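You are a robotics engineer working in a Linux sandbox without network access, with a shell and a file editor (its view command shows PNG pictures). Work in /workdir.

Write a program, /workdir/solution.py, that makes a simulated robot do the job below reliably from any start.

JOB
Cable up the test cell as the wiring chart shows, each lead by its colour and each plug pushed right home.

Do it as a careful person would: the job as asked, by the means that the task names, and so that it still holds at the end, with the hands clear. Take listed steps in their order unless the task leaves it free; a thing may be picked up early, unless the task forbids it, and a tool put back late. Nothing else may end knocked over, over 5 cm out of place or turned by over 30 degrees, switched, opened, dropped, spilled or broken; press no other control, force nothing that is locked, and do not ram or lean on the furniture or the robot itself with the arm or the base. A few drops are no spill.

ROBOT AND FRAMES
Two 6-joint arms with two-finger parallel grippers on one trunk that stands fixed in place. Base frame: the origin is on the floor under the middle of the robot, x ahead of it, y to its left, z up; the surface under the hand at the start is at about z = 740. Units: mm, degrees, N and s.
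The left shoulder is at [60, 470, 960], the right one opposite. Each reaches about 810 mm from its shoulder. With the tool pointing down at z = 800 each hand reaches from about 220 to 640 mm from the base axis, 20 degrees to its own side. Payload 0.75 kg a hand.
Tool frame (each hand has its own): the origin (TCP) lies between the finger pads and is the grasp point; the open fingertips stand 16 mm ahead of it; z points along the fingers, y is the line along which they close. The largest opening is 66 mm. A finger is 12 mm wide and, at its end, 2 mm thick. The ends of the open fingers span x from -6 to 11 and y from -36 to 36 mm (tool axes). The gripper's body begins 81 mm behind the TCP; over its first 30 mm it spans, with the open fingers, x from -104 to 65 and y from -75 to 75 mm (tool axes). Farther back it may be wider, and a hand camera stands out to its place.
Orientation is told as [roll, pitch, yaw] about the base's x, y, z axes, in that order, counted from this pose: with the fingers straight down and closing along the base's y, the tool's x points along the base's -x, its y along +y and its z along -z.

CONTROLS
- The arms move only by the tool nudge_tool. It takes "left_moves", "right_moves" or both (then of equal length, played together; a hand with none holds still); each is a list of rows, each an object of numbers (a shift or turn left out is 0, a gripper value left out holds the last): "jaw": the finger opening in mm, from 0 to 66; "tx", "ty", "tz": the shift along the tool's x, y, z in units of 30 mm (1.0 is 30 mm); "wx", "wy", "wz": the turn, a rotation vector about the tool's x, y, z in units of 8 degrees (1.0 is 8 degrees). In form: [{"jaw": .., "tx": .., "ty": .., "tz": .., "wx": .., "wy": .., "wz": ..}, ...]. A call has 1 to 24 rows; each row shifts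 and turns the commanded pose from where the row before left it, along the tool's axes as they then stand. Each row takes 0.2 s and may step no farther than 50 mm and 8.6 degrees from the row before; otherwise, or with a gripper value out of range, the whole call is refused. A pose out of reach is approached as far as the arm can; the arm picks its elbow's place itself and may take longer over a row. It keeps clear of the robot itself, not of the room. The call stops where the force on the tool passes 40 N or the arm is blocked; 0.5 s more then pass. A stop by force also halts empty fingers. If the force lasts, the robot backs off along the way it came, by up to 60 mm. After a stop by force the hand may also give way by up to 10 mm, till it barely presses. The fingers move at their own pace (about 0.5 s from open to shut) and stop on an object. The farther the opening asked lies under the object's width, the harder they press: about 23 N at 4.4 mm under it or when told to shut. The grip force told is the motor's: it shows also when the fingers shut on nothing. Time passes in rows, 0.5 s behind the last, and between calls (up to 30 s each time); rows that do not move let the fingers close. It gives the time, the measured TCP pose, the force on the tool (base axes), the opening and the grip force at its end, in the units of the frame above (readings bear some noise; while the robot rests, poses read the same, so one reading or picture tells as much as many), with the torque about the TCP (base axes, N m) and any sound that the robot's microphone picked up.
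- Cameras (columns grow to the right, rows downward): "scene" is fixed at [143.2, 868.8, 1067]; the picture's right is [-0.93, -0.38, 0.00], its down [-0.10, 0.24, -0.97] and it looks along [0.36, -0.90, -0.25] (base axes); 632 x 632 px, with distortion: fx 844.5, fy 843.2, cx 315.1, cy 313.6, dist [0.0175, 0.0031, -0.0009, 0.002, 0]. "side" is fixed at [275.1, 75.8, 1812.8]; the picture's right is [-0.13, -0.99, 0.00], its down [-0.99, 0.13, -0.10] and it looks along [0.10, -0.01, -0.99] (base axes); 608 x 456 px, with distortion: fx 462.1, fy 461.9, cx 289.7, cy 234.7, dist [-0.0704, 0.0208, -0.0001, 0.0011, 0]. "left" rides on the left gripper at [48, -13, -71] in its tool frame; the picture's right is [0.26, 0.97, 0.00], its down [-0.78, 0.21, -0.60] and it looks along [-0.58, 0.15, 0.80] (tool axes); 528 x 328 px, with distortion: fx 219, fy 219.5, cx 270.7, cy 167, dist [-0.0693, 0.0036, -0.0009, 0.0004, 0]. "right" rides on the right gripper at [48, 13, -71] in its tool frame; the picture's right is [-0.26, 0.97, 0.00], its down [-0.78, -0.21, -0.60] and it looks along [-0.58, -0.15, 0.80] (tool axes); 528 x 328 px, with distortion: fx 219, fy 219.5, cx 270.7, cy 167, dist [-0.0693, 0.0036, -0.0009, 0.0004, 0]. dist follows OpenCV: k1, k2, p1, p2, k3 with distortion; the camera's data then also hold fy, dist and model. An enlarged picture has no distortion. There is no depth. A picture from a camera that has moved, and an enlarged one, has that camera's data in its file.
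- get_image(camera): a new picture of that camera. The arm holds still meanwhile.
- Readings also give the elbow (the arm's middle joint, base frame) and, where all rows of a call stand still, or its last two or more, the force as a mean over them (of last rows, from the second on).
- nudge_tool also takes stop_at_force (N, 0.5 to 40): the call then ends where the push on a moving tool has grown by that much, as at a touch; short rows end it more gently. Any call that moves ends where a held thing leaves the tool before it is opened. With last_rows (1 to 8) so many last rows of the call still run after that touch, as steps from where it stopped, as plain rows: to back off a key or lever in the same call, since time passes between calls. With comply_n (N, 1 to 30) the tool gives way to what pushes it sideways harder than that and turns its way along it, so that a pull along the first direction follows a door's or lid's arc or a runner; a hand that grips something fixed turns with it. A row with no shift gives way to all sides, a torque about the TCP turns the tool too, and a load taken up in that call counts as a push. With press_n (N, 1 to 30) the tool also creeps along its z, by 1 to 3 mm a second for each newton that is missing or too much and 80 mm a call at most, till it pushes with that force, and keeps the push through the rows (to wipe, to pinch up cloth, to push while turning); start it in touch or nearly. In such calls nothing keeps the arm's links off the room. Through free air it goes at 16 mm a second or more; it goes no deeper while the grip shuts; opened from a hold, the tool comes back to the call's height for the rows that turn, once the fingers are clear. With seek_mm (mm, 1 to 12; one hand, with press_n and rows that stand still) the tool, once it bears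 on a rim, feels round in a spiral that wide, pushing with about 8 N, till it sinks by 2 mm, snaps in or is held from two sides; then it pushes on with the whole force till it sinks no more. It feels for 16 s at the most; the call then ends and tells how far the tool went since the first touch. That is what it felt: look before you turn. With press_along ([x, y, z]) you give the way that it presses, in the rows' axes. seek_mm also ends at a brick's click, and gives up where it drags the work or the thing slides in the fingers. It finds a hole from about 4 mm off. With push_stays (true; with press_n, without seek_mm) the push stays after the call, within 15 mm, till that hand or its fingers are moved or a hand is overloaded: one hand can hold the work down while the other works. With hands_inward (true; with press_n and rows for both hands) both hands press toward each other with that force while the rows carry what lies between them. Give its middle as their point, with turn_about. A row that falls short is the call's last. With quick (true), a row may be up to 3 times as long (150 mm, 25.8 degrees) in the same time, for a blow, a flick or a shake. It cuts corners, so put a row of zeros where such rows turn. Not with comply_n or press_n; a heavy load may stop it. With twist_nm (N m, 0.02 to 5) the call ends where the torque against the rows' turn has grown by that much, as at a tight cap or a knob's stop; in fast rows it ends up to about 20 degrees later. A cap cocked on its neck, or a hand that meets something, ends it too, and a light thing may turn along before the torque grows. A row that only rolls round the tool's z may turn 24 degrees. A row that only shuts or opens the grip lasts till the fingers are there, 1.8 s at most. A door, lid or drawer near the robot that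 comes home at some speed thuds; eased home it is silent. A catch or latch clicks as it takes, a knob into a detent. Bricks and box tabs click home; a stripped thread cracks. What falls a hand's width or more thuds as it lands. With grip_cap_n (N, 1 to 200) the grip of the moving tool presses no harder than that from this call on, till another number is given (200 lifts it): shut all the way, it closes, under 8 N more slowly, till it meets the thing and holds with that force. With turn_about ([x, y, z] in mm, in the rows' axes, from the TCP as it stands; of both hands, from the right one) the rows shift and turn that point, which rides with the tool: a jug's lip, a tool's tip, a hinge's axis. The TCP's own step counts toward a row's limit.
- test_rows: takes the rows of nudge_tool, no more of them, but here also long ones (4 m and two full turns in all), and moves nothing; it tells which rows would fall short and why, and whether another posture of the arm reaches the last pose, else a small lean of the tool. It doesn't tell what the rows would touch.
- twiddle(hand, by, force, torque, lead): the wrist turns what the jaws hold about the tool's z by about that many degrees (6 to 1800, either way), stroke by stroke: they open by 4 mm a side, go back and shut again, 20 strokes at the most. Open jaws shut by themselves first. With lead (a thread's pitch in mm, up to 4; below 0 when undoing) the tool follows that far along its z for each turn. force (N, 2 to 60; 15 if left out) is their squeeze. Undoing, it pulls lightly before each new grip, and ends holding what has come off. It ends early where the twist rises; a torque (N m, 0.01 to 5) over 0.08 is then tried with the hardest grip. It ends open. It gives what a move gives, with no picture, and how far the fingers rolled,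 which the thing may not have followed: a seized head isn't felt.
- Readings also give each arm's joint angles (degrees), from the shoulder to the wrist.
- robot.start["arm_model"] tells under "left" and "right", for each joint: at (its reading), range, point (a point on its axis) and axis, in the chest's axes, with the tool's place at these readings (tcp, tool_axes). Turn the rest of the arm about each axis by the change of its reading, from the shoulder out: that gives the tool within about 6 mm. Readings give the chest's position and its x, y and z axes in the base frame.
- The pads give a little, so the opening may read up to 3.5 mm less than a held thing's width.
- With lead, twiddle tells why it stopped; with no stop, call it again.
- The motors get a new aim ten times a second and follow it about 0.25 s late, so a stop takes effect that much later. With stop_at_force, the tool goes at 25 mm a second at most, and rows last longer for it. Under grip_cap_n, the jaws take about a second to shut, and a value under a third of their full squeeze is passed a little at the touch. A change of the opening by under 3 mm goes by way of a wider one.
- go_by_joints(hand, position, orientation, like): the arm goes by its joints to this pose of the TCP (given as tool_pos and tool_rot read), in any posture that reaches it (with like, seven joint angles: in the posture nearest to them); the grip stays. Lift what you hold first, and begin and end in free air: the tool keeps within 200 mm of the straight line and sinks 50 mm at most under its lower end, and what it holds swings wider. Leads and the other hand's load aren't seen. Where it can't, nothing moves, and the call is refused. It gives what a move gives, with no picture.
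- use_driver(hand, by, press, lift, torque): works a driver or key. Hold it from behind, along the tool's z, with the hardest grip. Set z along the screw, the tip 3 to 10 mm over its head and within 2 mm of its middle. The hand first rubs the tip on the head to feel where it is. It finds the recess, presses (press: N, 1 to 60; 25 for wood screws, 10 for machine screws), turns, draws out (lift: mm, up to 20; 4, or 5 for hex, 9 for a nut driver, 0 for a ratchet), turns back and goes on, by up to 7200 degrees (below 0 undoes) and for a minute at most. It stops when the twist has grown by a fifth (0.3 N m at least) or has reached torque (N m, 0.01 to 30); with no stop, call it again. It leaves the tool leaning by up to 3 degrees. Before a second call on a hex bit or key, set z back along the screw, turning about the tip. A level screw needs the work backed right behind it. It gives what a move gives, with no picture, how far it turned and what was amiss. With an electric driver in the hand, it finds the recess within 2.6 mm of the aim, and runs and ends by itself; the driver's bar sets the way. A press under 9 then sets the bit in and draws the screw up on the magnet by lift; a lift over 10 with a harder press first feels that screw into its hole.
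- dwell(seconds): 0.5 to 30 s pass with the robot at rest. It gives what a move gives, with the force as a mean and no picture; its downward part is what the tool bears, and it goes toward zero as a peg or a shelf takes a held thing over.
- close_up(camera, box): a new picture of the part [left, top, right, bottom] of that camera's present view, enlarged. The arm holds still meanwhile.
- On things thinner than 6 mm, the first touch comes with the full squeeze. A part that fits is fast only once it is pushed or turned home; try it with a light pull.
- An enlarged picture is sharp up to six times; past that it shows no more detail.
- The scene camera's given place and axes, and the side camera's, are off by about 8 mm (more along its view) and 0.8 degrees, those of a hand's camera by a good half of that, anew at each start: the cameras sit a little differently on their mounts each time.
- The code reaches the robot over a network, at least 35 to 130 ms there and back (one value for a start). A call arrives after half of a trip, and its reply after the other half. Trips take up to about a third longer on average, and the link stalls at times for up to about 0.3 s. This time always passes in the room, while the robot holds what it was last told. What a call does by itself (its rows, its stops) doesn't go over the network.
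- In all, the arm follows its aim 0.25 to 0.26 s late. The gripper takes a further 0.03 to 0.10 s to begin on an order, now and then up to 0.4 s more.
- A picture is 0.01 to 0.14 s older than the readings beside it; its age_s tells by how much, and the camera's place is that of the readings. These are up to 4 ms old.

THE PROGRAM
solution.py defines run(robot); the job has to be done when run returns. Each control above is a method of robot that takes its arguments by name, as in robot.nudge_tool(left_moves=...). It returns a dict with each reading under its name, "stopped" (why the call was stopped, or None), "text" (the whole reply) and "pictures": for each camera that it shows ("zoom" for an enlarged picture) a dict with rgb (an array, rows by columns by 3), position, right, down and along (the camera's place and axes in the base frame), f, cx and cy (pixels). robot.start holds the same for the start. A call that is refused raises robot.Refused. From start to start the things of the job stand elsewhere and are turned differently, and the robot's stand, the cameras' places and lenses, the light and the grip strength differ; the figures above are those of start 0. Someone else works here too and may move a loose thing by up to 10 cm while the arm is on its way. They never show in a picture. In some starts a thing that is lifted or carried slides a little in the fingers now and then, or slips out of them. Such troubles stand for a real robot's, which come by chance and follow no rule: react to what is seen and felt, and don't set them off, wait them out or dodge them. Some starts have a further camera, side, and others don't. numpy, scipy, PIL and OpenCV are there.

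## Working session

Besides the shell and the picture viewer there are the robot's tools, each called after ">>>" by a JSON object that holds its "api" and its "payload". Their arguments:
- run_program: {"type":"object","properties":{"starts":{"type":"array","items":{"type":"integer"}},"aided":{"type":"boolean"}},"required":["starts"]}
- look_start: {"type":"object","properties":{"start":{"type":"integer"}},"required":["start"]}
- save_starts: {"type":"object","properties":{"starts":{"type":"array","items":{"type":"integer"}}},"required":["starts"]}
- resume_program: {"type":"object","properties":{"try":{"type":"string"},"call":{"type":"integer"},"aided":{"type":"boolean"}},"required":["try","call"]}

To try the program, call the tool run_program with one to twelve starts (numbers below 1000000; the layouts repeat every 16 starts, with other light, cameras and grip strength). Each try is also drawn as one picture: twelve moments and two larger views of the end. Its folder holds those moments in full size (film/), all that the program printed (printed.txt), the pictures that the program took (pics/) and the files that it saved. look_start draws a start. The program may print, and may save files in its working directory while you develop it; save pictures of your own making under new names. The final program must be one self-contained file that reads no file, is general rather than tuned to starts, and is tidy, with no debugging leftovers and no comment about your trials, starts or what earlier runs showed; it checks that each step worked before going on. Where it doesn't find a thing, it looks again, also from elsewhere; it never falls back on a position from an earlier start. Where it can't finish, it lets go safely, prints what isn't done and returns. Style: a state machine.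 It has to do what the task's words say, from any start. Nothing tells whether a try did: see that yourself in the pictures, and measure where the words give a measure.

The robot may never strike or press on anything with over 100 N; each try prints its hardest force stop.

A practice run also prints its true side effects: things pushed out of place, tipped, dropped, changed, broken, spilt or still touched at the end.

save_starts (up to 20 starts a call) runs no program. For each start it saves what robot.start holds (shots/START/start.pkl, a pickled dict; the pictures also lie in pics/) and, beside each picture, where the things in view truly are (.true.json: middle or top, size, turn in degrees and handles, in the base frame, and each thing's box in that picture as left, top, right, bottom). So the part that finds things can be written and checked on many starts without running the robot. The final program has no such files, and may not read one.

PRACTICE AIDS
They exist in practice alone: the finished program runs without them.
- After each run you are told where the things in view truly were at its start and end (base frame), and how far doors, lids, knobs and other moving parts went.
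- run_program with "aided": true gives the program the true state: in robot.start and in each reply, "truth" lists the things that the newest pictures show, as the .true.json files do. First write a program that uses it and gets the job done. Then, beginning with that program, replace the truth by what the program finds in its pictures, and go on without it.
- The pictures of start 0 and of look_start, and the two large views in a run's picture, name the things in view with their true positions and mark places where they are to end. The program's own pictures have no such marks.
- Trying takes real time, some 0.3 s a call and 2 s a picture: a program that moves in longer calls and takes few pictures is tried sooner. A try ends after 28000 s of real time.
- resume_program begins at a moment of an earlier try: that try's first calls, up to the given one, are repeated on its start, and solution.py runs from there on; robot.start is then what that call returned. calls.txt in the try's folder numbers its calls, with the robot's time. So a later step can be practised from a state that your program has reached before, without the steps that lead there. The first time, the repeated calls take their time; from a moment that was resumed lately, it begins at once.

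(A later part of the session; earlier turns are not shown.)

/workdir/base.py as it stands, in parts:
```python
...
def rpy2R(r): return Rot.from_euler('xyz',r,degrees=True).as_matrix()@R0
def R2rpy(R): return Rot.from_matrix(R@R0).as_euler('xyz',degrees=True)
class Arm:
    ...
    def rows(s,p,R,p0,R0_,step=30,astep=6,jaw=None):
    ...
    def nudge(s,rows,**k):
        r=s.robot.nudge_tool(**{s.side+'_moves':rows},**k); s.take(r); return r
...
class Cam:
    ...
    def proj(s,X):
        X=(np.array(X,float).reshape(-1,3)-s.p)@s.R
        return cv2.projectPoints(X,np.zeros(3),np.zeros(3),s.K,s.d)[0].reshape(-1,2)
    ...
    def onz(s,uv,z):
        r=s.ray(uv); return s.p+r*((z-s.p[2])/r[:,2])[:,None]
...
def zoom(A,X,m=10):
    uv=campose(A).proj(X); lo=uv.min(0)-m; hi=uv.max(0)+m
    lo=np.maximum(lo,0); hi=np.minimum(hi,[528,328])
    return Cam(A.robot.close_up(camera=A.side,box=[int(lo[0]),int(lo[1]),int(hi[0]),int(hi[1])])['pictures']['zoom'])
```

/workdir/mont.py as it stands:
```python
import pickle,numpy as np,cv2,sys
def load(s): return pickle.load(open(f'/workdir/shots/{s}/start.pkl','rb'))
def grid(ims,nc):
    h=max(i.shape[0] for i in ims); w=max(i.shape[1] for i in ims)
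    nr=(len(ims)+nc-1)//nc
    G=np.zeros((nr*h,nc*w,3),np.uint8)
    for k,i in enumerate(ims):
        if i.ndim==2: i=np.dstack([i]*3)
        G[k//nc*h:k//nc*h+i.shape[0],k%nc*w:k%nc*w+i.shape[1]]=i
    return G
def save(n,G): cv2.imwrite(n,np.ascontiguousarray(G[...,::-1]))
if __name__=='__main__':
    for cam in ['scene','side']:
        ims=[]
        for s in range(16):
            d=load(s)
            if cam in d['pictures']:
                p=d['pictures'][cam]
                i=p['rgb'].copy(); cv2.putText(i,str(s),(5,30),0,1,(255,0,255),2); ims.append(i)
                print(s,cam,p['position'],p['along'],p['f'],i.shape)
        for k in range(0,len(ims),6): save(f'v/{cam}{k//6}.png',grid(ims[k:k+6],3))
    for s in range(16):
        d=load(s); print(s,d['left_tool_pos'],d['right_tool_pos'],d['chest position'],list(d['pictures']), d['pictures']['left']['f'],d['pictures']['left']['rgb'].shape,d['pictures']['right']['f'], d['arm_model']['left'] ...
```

View /workdir/v/m.png

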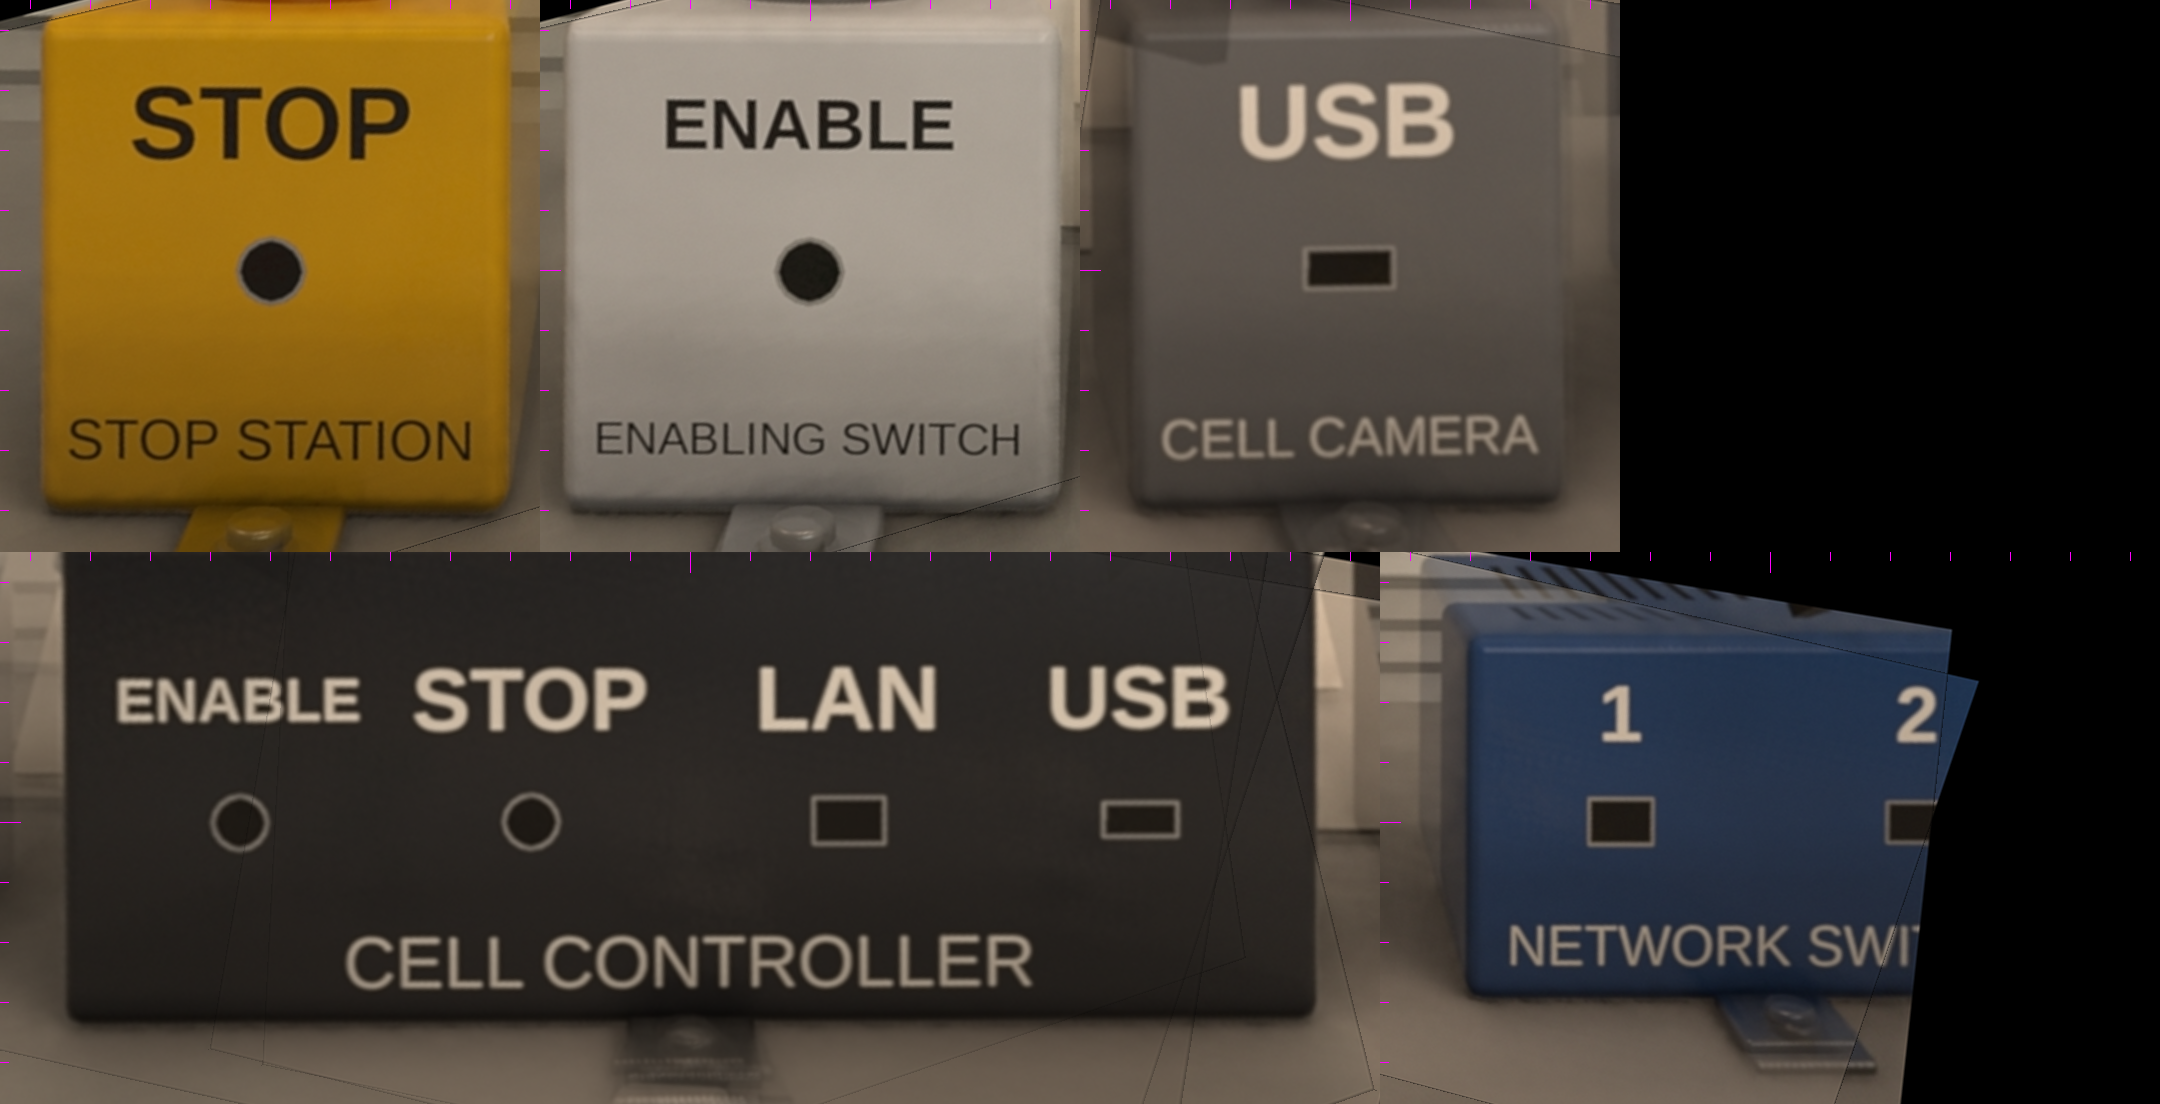

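```bash
cd /workdir; cat >> base.py <<'E'
def goc(A,p,R,jaw=None,step=30,astep=6,**k):
    p=np.array(p,float)
    if np.ndim(R)==1: R=rpy2R(R)
    r=A.nudge(A.rows(p,R,A.cp,A.cR,step,astep,jaw=jaw),**k); A.cp=p; A.cR=R; return r
def jac(model,q):
    R=np.eye(3);t=np.zeros(3);P=[];Z=[]
    for i in range(7):
        a=np.array(model['axis'][i]);p=np.array(model['point'][i])
        if not a.any(): continue
        P.append(R@p+t);Z.append(R@a)
        Ri=Rot.from_rotvec(a*np.radians(q[i]-model['at'][i])).as_matrix()
        t=R@(p-Ri@p)+t;R=R@Ri
    tcp=R@np.array(model['tcp'])+t
    return np.array([np.r_[np.cross(z,tcp-p),z] for p,z in zip(P,Z)]).T,tcp+[0,0,960],R@np.array(model['tool_axes']).T
E
cat base.py > solution.py; cat >> solution.py <<'E'
def run(robot):
    rng=np.random.default_rng(0); log=[]
    for side,y in(('left',130),('right',-150)):
        A=Arm(robot,side)
        def rec(): log.append(dict(side=side,cp=A.cp,cR=A.cR,p=A.p,R=A.R,q=A.r[side+'_joint angles'],f=A.r[side+'_contact_force'],m=A.r[side+'_wrist_torque'],t=A.r['time']))
        goc(A,[450,y,830],[0,-25,-8],jaw=13);rec()
        m=robot.start['arm_model'][side]
        J=jac(m,A.r[side+'_joint angles'])[0]
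        p0,R0_=A.cp,A.cR
        dq=np.zeros(6)
        for k in range(50):
            if k%5<4: dq=np.clip(dq+rng.normal(0,[.5,.5,.7,1,1,1]),-2,2)
            d=J@np.radians(dq)
            goc(A,p0+d[:3],Rot.from_rotvec(d[3:]).as_matrix()@R0_);rec()
        goc(A,[330,2*y,1000],[0,0,0])
    pickle.dump((robot.start['arm_model'],log),open('log.pkl','wb'))
E
```

```text
(no output)
```

>>> {"api": "run_program", "payload": {"starts": [0]}}

```text
start 0: the program ran to its end; ended at 90 s after 104 calls; force stops 0; side effects: none; picture: runs/005_start0/film.png
truly, at the start (base frame, mm): red lead middle [357.0, 366.0, 743.0]; red plug middle [487.0, 315.0, 747.0], turned -130.0 degrees; red plug middle [429.0, 246.0, 747.0], turned -130.0 degrees; green lead middle [361.0, 183.0, 743.0]; green plug middle [500.0, 170.0, 747.0], turned -114.0 degrees; green plug middle [464.0, 88.0, 747.0], turned -114.0 degrees; white lead middle [326.0, -5.0, 743.0]; white plug middle [466.0, 1.0, 746.0], turned -106.0 degrees; white plug middle [441.0, -85.0, 746.0], turned -106.0 degrees; yellow lead middle [278.0, -182.0, 743.0]; yellow plug middle [410.0, -228.0, 746.0], turned -128.0 degrees; yellow plug middle [355.0, -299.0, 746.0], turned -128.0 degrees
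truly, at the end (base frame, mm): red lead middle [357.0, 366.0, 743.0]; red plug middle [487.0, 315.0, 747.0], turned -130.0 degrees; red plug middle [429.0, 246.0, 747.0], turned -130.0 degrees; green lead middle [361.0, 183.0, 743.0]; green plug middle [500.0, 170.0, 747.0], turned -114.0 degrees; green plug middle [464.0, 88.0, 747.0], turned -114.0 degrees; white lead middle [326.0, -5.0, 743.0]; white plug middle [466.0, 1.0, 746.0], turned -106.0 degrees; white plug middle [441.0, -85.0, 746.0], turned -106.0 degrees; yellow lead middle [278.0, -182.0, 743.0]; yellow plug middle [410.0, -228.0, 746.0], turned -128.0 degrees; yellow plug middle [355.0, -299.0, 746.0], turned -128.0 degrees
```

```bash
cd /workdir; ls runs/005_start0; cat > an1.py <<'E'
from base import *
import sys
np.set_printoptions(linewidth=200,suppress=True,precision=2)
M,log=pickle.load(open(sys.argv[1],'rb'))
for side in('left','right'):
    prev=None
    for k,l in enumerate([l for l in log if l['side']==side]):
        J,t,R=jac(M[side],l['q'])
        e=np.degrees(np.linalg.solve(J,np.r_[l['cp']-l['p'],Rot.from_matrix(l['cR']@l['R'].T).as_rotvec()]))
        tau=J.T@np.r_[np.array(l['f'])/1000,l['m']]
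        if prev is not None and k<(26 if side=='left' else 12):
            mv=np.degrees(np.linalg.solve(J,np.r_[l['p']-prev['p'],Rot.from_matrix(l['R']@prev['R'].T).as_rotvec()]))
            print(k,'moved',mv,'lag',e,'tau',tau)
        prev=l
    print(t-l['p'],np.degrees(Rot.from_matrix(R@l['R'].T).as_rotvec()),l['q']); print(J[:3]*np.pi/180)
E
python3 an1.py runs/005_start0/log.pkl
```

```text
calls.txt
film
film.png
log.pkl
pics
printed.txt
solution.py
1 moved [ 0.04  0.1   0.5  -0.46 -0.63  0.65] lag [ 0.23  0.05  0.65 -0.06 -0.1   0.37] tau [ 0.36 -1.5  -1.77 -0.17 -0.58 -0.04]
2 moved [ 0.73  0.23  0.09 -1.1  -0.56  0.45] lag [ 0.15  0.31  0.04 -0.3  -0.14  0.03] tau [-0.48 -0.28  1.36  0.13  1.05  0.05]
3 moved [-1.08  0.08 -0.61 -0.83 -0.5  -0.35] lag [ 0.06  0.14 -0.23 -0.21 -0.22  0.09] tau [-0.24 -0.33  1.6   0.2   1.16  0.04]
4 moved [ 0.18  0.41 -0.25  0.76 -0.04  0.66] lag [ 0.09  0.25 -0.08  0.42 -0.47 -0.26] tau [-0.41  0.04  2.12  0.05  1.33 -0.08]
5 moved [ 0.03  0.   -0.    0.08 -0.07 -0.04] lag [ 0.06  0.25 -0.08  0.34 -0.4  -0.22] tau [ 0.   -0.14  1.71  0.09  1.05 -0.07]
6 moved [ 0.29  0.02 -0.41 -0.3  -0.08 -0.06] lag [ 0.21  0.29 -0.2  -0.33 -0.31  0.1 ] tau [-0.93 -0.    2.06  0.13  1.42  0.08]
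7 moved [ 0.03  0.05 -0.14 -0.    0.11  0.45] lag [-0.31  0.13 -0.17  0.24 -0.2  -0.01] tau [-0.1   0.4   1.3   0.19  0.68  0.04]
8 moved [-0.44 -0.01  0.24  1.23 -0.53  1.09] lag [-0.19  0.07  0.16  0.55  0.09 -0.17] tau [ 0.37 -0.51 -0.6  -0.1  -0.31 -0.07]
9 moved [ 0.2   0.08  0.05  0.34  1.25 -0.29] lag [ 0.27  0.38  0.28 -0.04  0.3   0.04] tau [-0.25 -1.   -0.61 -0.11 -0.17  0.01]
10 moved [ 0.06  0.05  0.01 -0.14  0.06  0.18] lag [ 0.21  0.34  0.27  0.11  0.24 -0.14] tau [-0.6  -1.63 -0.81 -0.15 -0.11  0.06]
11 moved [ 1.13  0.73 -0.02 -1.27  0.51  0.24] lag [-0.02  0.33  0.44  0.21 -0.21 -0.4 ] tau [ 0.08 -1.4  -0.49  0.02 -0.04  0.06]
12 moved [-0.29  0.18  0.22  0.32 -1.09 -0.78] lag [-0.36  0.35  0.51  0.55 -0.32 -0.26] tau [ 0.61 -1.26 -1.07 -0.07 -0.26 -0.05]
13 moved [-0.42 -0.03  1.06 -0.02 -0.16 -0.44] lag [-0.17 -0.15  0.64  0.05  0.17 -0.05] tau [ 0.82 -0.71 -1.38 -0.08 -0.88 -0.06]
14 moved [ 0.49  0.33  0.49 -0.9   0.01  0.4 ] lag [ 0.15  0.25  0.46 -0.33  0.29  0.3 ] tau [-0.36 -1.77 -1.41 -0.16 -0.35  0.07]
15 moved [ 0.02  0.01  0.05 -0.1   0.    0.03] lag [ 0.13  0.24  0.41 -0.23  0.29  0.27] tau [ 0.47 -1.36 -1.07  0.07 -0.37  0.09]
16 moved [ 0.63  0.01  0.59 -0.7  -0.01  1.03] lag [ 0.02 -0.03  0.45  0.44 -0.33 -0.48] tau [-0.03 -0.96 -1.4  -0.08 -0.43  0.06]
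17 moved [-0.01 -0.01  0.18 -0.15 -0.34 -0.37] lag [ 0.06  0.32  0.23  0.57  0.02 -1.17] tau [ 0.02 -1.18 -1.45 -0.08 -0.4   0.07]
18 moved [-0.41  0.03  0.    1.67 -0.07 -0.56] lag [-0.2   0.29  0.25  0.31  0.02  0.31] tau [ 0.31 -0.21  0.22 -0.02  0.04 -0.09]
19 moved [-0.25  0.02 -0.03  0.02  0.38  0.02] lag [-0.09  0.24  0.   -0.48 -0.09  0.35] tau [-0.51  0.35  2.07  0.26  1.01  0.09]
20 moved [ 0.    0.02 -0.04 -0.02  0.06  0.11] lag [-0.1   0.22  0.05 -0.46 -0.15  0.24] tau [-0.3   0.36  1.95  0.24  0.94  0.05]
21 moved [-0.02 -0.02 -0.46 -1.14  0.29  0.6 ] lag [ 0.   -0.15 -0.32  0.11  0.07 -0.35] tau [-0.07  0.78  1.85  0.3   0.78  0.04]
22 moved [ 0.02  0.04 -0.04  0.19 -0.39 -0.59] lag [-0.1  -0.73  0.36 -0.16 -0.26  0.31] tau [ 0.6   0.7  -0.68 -0.02 -0.51 -0.06]
23 moved [-1.12  0.01 -0.08 -0.28 -0.19  0.37] lag [-0.12 -0.55  0.01  0.24 -0.1  -0.1 ] tau [-0.28  1.04  0.92  0.03  0.31 -0.03]
24 moved [ 0.14 -0.05  0.18  0.77  0.83 -0.01] lag [ 0.07 -0.82  0.79  0.31 -0.13 -0.19] tau [ 0.35  0.27 -2.02 -0.23 -1.39 -0.04]
25 moved [ 0.04 -0.03  0.08 -0.04 -0.03  0.08] lag [ 0.04 -0.79  0.71  0.35 -0.1  -0.27] tau [-0.34  0.13 -1.59 -0.3  -0.97 -0.02]
[-0.01  0.19 -0.17] [0.05 0.09 0.05] [46.0, 33.0, 0.0, 92.8, -26.1, 36.0, 56.4]
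[[-5.98 -1.65 -4.31 -1.69 -1.29 -0.  ]
 [-7.03  1.71  4.46 -0.9   3.12  0.  ]
 [-0.   -9.18 -5.46 -0.73 -0.86 -0.  ]]
1 moved [ 0.59  0.18  0.37 -0.72  1.52  0.51] lag [ 0.09  0.33  0.34 -0.14  0.45  0.17] tau [-0.21 -1.15 -1.21 -0.25 -0.51  0.  ]
2 moved [ 0.02  1.32  0.04 -0.88  0.77  0.03] lag [-0.11  0.39 -0.01 -0.48 -0.11  0.13] tau [-0.27 -0.27  1.49  0.23  0.88  0.03]
3 moved [ 0.36  0.02  0.04  0.48 -0.13  0.18] lag [ 0.07 -0.09  0.5  -0.08 -0.64  0.1 ] tau [ 0.27 -0.56 -0.61 -0.17 -0.05 -0.07]
4 moved [-0.14  0.79 -0.04  0.07 -1.16 -0.19] lag [-0.2   0.32 -0.03 -0.66 -0.49 -0.02] tau [-0.39  0.02  1.94  0.25  1.39  0.04]
5 moved [-0.02  0.03 -0.04  0.   -0.   -0.02] lag [-0.18  0.29  0.01 -0.67 -0.49 -0.  ] tau [-0.4  -0.01  1.54  0.18  1.17  0.03]
6 moved [-0.07  0.09 -0.25 -0.4  -1.43 -0.9 ] lag [-0.13  0.35 -0.16 -0.52 -0.46  0.11] tau [-0.17 -0.08  1.72  0.28  1.25  0.05]
7 moved [ 1.    0.03 -0.58 -0.55 -0.84 -0.4 ] lag [ 0.2   0.35 -0.2  -0.47 -0.4   0.43] tau [-1.02  0.49  2.4   0.19  1.56  0.02]
8 moved [ 0.22  0.04 -1.03  0.78  0.35  0.27] lag [-0.01 -0.07 -0.05  0.22 -0.33 -0.28] tau [-0.57  0.75  2.15  0.12  1.04 -0.05]
9 moved [ 0.03  0.02 -0.74  0.55 -0.07 -1.26] lag [-0.19 -0.35  0.14 -0.21 -0.75  0.19] tau [-0.59  1.2   2.06  0.19  1.1   0.01]
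10 moved [ 0.   -0.03  0.05 -0.11 -0.14  0.09] lag [-0.19 -0.31  0.08 -0.1  -0.61  0.1 ] tau [-0.46  1.17  2.35  0.22  1.24 -0.03]
11 moved [-0.47  0.06 -0.17 -0.9   0.19  0.38] lag [-0.02 -0.03  0.29 -0.66 -0.16  0.54] tau [-0.34 -0.68 -0.1  -0.05  0.15  0.04]
[-0.22  0.46  0.01] [-0.02  0.01  0.01] [46.9, 33.4, 0.0, 92.9, -28.6, 42.5, 75.1]
[[-5.67 -1.7  -4.3  -1.96 -1.31  0.  ]
 [ 6.85 -1.82 -4.59  0.92 -3.2  -0.  ]
 [ 0.   -8.82 -5.07 -0.91 -0.43  0.  ]]
```

```bash
cd /workdir; cat >> base.py <<'E'
def settle(A,p,R,n=3,jaw=None,g=.8):
    p=np.array(p,float)
    if np.ndim(R)==1: R=rpy2R(R)
    goc(A,p,R,jaw)
    for i in range(n):
        goc(A,A.cp+g*(p-A.p),Rot.from_rotvec(g*Rot.from_matrix(R@A.R.T).as_rotvec()).as_matrix()@A.cR)
def st(A,tag=''):
    r=A.r;s=A.side
    print(tag,'cmd',A.cp.round(1),'at',A.p,R2rpy(A.R).round(1),'F',r[s+'_contact_force'],'gap',r[s+'_finger_gap'],r[s+'_finger_force'],r['stopped'],[l for l in r['text'].split('\n') if not l.startswith(('left','right','chest','time'))])
E
cat base.py > solution.py; cat >> solution.py <<'E'
def blob(c,col,near):
    f=c.rgb.astype(float)+5;r,g,b=f[...,0],f[...,1],f[...,2]
    m={'g':(g>1.3*r)&(g>1.3*b),'r':(r>2*g),'y':(r>2*b)&(g>1.8*b),'w':cv2.cvtColor(c.rgb,cv2.COLOR_RGB2GRAY)>1.3*np.median(g)}[col].astype(np.uint8)
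    d=np.linalg.norm(near-c.p);k=int(8*c.K[0,0]/d)|1
    m=cv2.morphologyEx(m,cv2.MORPH_OPEN,cv2.getStructuringElement(cv2.MORPH_ELLIPSE,(k,k)))
    n,l,s,ce=cv2.connectedComponentsWithStats(m)
    X=c.onz(ce[1:],near[2]); return X[np.argmin(np.linalg.norm(X-near,axis=1))]
def run(robot):
    for side,col,P,yaw,t in(('left','g',(464,88,747),-24,-25),('right','w',(441,-85,746),-16,-35),('right','y',(410,-228,746),-38,-15)):
        if side=='left' or col=='w': A=Arm(robot,side)
        P=np.array(P,float);R=rpy2R([0,t,yaw]);z=R[:,2]
        settle(A,P-z*9+[0,0,60],R,1,jaw=40)
        for h in(30,15):
            c=zoom(A,P+[[30,30,0],[-30,-30,0],[30,-30,0],[-30,30,0]],20); P=blob(c,col,P); print(P)
            settle(A,P-z*9+[0,0,h],R,2)
        c=zoom(A,P+[[30,30,0],[-30,-30,0],[30,-30,0],[-30,30,0]],20)
        for k in range(14):
            goc(A,A.cp-[0,0,2],A.cR);st(A)
            if A.r[side+'_contact_force'][2]>6: break
        c=zoom(A,P+[[30,30,0],[-30,-30,0],[30,-30,0],[-30,30,0]],20)
        goc(A,A.cp+[0,0,3],A.cR);st(A)
        goc(A,A.cp,A.cR,jaw=0);st(A,'shut')
        robot.get_image(camera=side)
        goc(A,A.cp+[0,0,40],A.cR);st(A,'up')
        zoom(A,A.p+np.array([[-45,0,30],[30,0,0],[0,20,0],[0,-20,0]])@A.R.T,10)
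        uv=Cam(robot.start['pictures']['scene']).proj(A.p)[0]
        robot.close_up(camera='scene',box=[int(v) for v in np.r_[uv-55,uv+55]])
        goc(A,A.cp+[0,0,-38],A.cR);goc(A,A.cp,A.cR,jaw=40);goc(A,A.cp+[0,0,100],A.cR)
        if side=='left': goc(A,[330,250,1000],[0,0,0])
E
```

```text
(no output)
```

>>> {"api": "run_program", "payload": {"starts": [0]}}

```text
start 0: the program ran to its end; ended at 64 s after 85 calls; force stops 0; side effects: none; picture: runs/006_start0/film.png
truly, at the start (base frame, mm): red lead middle [357.0, 366.0, 743.0]; red plug middle [487.0, 315.0, 747.0], turned -130.0 degrees; red plug middle [429.0, 246.0, 747.0], turned -130.0 degrees; green lead middle [361.0, 183.0, 743.0]; green plug middle [500.0, 170.0, 747.0], turned -114.0 degrees; green plug middle [464.0, 88.0, 747.0], turned -114.0 degrees; white lead middle [326.0, -5.0, 743.0]; white plug middle [466.0, 1.0, 746.0], turned -106.0 degrees; white plug middle [441.0, -85.0, 746.0], turned -106.0 degrees; yellow lead middle [278.0, -182.0, 743.0]; yellow plug middle [410.0, -228.0, 746.0], turned -128.0 degrees; yellow plug middle [355.0, -299.0, 746.0], turned -128.0 degrees
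truly, at the end (base frame, mm): red lead middle [357.0, 366.0, 743.0]; red plug middle [487.0, 315.0, 747.0], turned -130.0 degrees; red plug middle [429.0, 246.0, 747.0], turned -130.0 degrees; green lead middle [361.0, 181.0, 743.0]; green plug middle [500.0, 170.0, 747.0], turned -114.0 degrees; green plug middle [463.0, 83.0, 747.0], turned -114.0 degrees; white lead middle [326.0, -7.0, 743.0]; white plug middle [466.0, 1.0, 746.0], turned -106.0 degrees; white plug middle [441.0, -88.0, 746.0], turned -103.0 degrees; yellow lead middle [278.0, -182.0, 743.0]; yellow plug middle [410.0, -229.0, 746.0], turned -128.0 degrees; yellow plug middle [355.0, -299.0, 746.0], turned -128.0 degrees; wiring chart middle [783.0, -42.0, 873.0], turned -100.0 degrees
.1  86.8 757.1] [ -0.1 -25.2 -24.4] F [-3.8, 4.3, 1.5] gap 11.7 22.8 None []
up cmd [454.8  86.6 794.6] at [453.2  88.6 784.9] [  0.2 -24.2 -24.7] F [3.1, -3.4, -5.4] gap 11.7 22.6 None []
[445.22129345 -98.63472043 746.        ]
[430.4803258  -92.19008028 746.        ]
 cmd [423.  -93.7 760.8] at [425.1 -91.2 765.3] [ -0.1 -34.9 -16.1] F [0.0, 0.0, 2.7] gap 39.8 0.1 None []
 cmd [423.  -93.7 758.8] at [424.8 -92.  762.8] [ -0.3 -34.9 -16.1] F [-1.9, -1.1, 3.4] gap 39.8 0.1 None []
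 cmd [423.  -93.7 756.8] at [425.  -91.9 762.7] [ -0.2 -34.9 -16.2] F [-0.6, -0.2, 3.4] gap 39.8 0.1 None []
 cmd [423.  -93.7 754.8] at [424.8 -92.2 759.6] [ -0.3 -34.9 -16.1] F [-1.1, -0.5, 3.1] gap 39.8 0.1 None []
 cmd [423.  -93.7 752.8] at [424.5 -90.7 759.3] [  0.  -34.8 -15.9] F [-0.6, 1.1, 4.0] gap 39.8 0.2 None []
 cmd [423.  -93.7 750.8] at [424.6 -90.6 759.1] [  0.  -34.9 -16. ] F [-4.2, -4.8, 7.6] gap 39.4 0.1 None []
 cmd [423.  -93.7 753.8] at [424.6 -90.6 759. ] [  0.1 -34.9 -16. ] F [-1.5, -0.9, 5.6] gap 39.6 0.2 None []
shut cmd [423.  -93.7 753.8] at [424.1 -89.9 759. ] [  0.1 -35.  -15.9] F [-1.5, -0.7, 4.0] gap 7.4 22.7 None []
up cmd [423.  -93.7 793.8] at [422.1 -92.7 784.6] [ -1.6 -34.6 -15. ] F [6.1, 7.7, -5.1] gap 7.4 23.0 None []
[ 404.4835315  -234.22311494  746.        ]
[ 406.09726629 -234.53001029  746.        ]
 cmd [ 405.6 -234.9  764.8] at [ 405.9 -232.7  768.7] [  0.3 -15.2 -38. ] F [-1.7, -1.6, 2.8] gap 40.3 0.1 None []
 cmd [ 405.6 -234.9  762.8] at [ 405.1 -232.8  765.8] [  0.2 -14.9 -37.9] F [-2.5, -2.6, 2.5] gap 40.3 0.0 None []
 cmd [ 405.6 -234.9  760.8] at [ 405.1 -232.5  764.1] [  0.2 -14.9 -37.8] F [-3.7, -1.7, 2.8] gap 40.3 0.1 None []
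 cmd [ 405.6 -234.9  758.8] at [ 405.4 -232.5  762.4] [  0.3 -14.8 -37.9] F [-1.9, -1.4, 2.9] gap 40.3 0.1 None []
 cmd [ 405.6 -234.9  756.8] at [ 405.2 -232.7  760.7] [  0.2 -14.8 -37.9] F [-2.7, -2.3, 3.6] gap 40.3 0.0 None []
 cmd [ 405.6 -234.9  754.8] at [ 405.1 -232.9  758.6] [  0.2 -14.8 -38. ] F [-3.2, -2.8, 5.1] gap 40.3 0.2 None []
 cmd [ 405.6 -234.9  752.8] at [ 405.3 -232.8  758.6] [  0.2 -14.8 -38. ] F [-3.5, -2.8, 7.3] gap 40.7 0.7 None []
 cmd [ 405.6 -234.9  755.8] at [ 405.3 -232.8  758.5] [  0.2 -14.8 -38. ] F [-3.3, -2.0, 4.6] gap 40.8 1.1 None []
shut cmd [ 405.6 -234.9  755.8] at [ 405.9 -233.3  758.5] [  0.2 -15.1 -38.1] F [-0.9, -1.3, 2.4] gap 14.1 23.5 None []
up cmd [ 405.6 -234.9  795.8] at [ 402.3 -235.9  788.6] [ -0.9 -14.7 -37.9] F [0.7, -0.2, -5.3] gap 14.1 23.2 None []
```

```bash
cd /workdir; cat > showp.py <<'E'
import sys,glob
from mont import *
fs=[]
for a in sys.argv[2:]: fs+=sorted(glob.glob(a))
ims=[]
for f in fs:
    i=cv2.imread(f)[...,::-1].copy()
    if i.shape[0]==328: i=i[::-1,::-1].copy()
    else: i=cv2.resize(i,(int(i.shape[1]*328/i.shape[0]),328),interpolation=cv2.INTER_AREA)
    cv2.putText(i,f.split('/')[-1][:-4],(3,14),0,.5,(255,0,255),1); ims.append(i)
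save('v/m.png',grid(ims,int(sys.argv[1]))); print(len(fs))
E
python3 showp.py 3 'runs/006_start0/pics/0*[mt].png' ; ls runs/006_start0/pics/*.png | wc -l; python3 showp.py 3 $(ls runs/006_start0/pics/*.png | grep -v 000_)
```

```text
23
25
21
```

View /workdir/v/m.png

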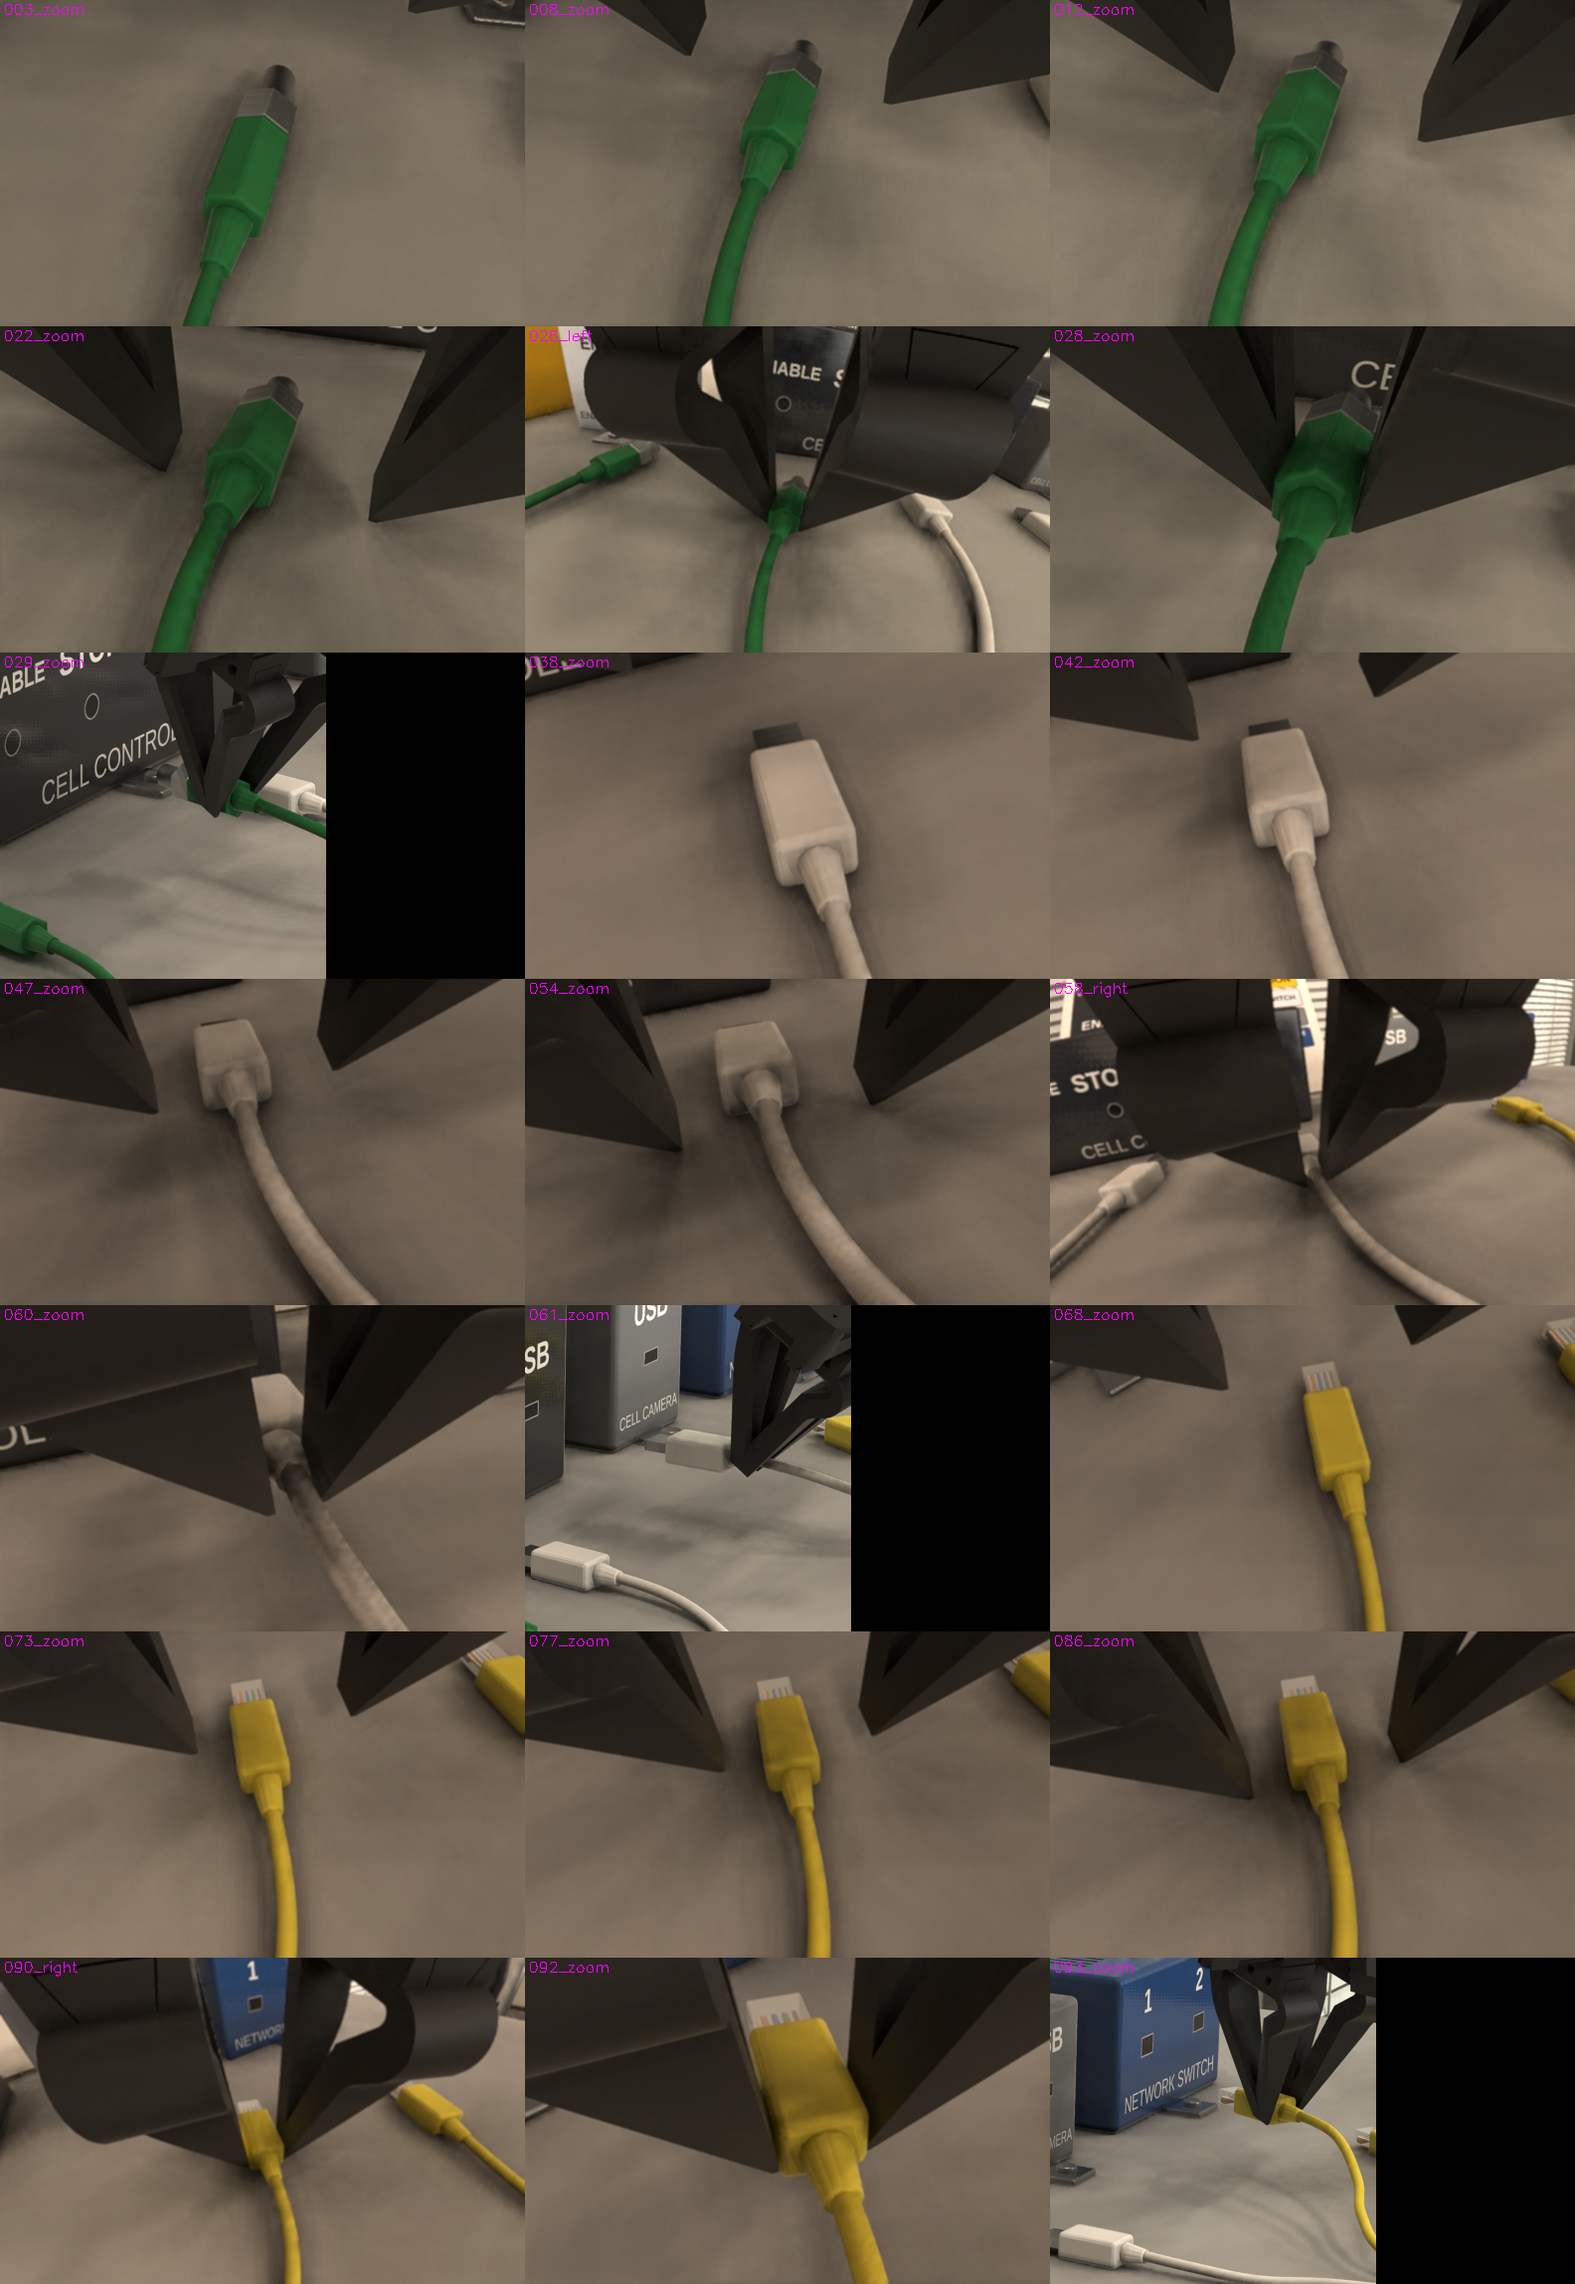

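```bash
cd /workdir; cat base.py > solution.py; cat >> solution.py <<'E'
def fz(robot,cam,X,m):
    uv=Cam(robot.start['pictures'][cam]).proj(X);lo=np.maximum(uv.min(0)-m,0);hi=uv.max(0)+m
    robot.close_up(camera=cam,box=[int(v) for v in np.r_[lo,hi]])
def run(robot):
    for cam in('scene','side'):
        for X in([[590,330,740],[570,120,820]],[[560,110,740],[540,-110,820]],[[530,-130,740],[490,-360,820]]): fz(robot,cam,X,25)
    for side,Ps in(('left',(((503,329,747),-23,(467,246,747)),)),('right',(((432,-114,746),-18,(405,-199,747)),((398,-256,746),-38,(343,-327,746))))):
        A=Arm(robot,side)
        for P,yaw,Q in Ps:
            P=np.array(P,float);Q=np.array(Q,float)
            sg=1 if side=='right' else -1
            for t,yy,d,c in((12,yaw,150,(P+Q)/2),(12,yaw,130,P),(-35,yaw+sg*85,150,P),(-10,yaw+sg*85,140,P)):
                R=rpy2R([0,t,yy]); tc=np.array([48,-13*-sg,-71.]); dirn=np.array([-.26,-.06*sg,.96])
                settle(A,c-R@(tc+d*dirn),R,1,jaw=66)
                B=np.array([[25,25,0],[-25,-25,0],[25,-25,0],[-25,25,0]])
                zoom(A,np.r_[P+B,Q+B] if c is not P else P+B,12)
            goc(A,A.cp+[0,0,80],[0,0,0])
        goc(A,[330,-250*sg,1000],[0,0,0])
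E
```

```text
(no output)
```

>>> {"api": "run_program", "payload": {"starts": [7]}}

```text
start 7: the program ran to its end; ended at 52 s after 47 calls; force stops 0; side effects: none; picture: runs/007_start7/film.png
truly, at the start (base frame, mm): red lead middle [363.0, 340.0, 743.0]; red plug middle [503.0, 329.0, 747.0], turned -113.0 degrees; red plug middle [467.0, 246.0, 747.0], turned -113.0 degrees; green lead middle [340.0, 102.0, 743.0]; green plug middle [452.0, 186.0, 747.0], turned -72.0 degrees; green plug middle [480.0, 100.0, 747.0], turned -72.0 degrees; white lead middle [290.0, -119.0, 743.0]; white plug middle [432.0, -114.0, 746.0], turned -108.0 degrees; white plug middle [405.0, -199.0, 747.0], turned -109.0 degrees; yellow lead middle [266.0, -209.0, 744.0]; yellow plug middle [398.0, -256.0, 746.0], turned -128.0 degrees; yellow plug middle [343.0, -327.0, 746.0], turned -128.0 degrees
truly, at the end (base frame, mm): red lead middle [363.0, 340.0, 743.0]; red plug middle [503.0, 329.0, 747.0], turned -113.0 degrees; red plug middle [467.0, 246.0, 747.0], turned -113.0 degrees; green lead middle [340.0, 102.0, 743.0]; green plug middle [452.0, 186.0, 747.0], turned -72.0 degrees; green plug middle [480.0, 100.0, 747.0], turned -72.0 degrees; white lead middle [290.0, -119.0, 743.0]; white plug middle [432.0, -114.0, 746.0], turned -108.0 degrees; white plug middle [405.0, -199.0, 747.0], turned -109.0 degrees; yellow lead middle [266.0, -209.0, 744.0]; yellow plug middle [398.0, -256.0, 746.0], turned -128.0 degrees; yellow plug middle [343.0, -327.0, 746.0], turned -128.0 degrees
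```

```bash
cd /workdir; python3 showp.py 4 $(ls runs/007_start7/pics/*.png | grep -v 000_)
```

```text
18
```

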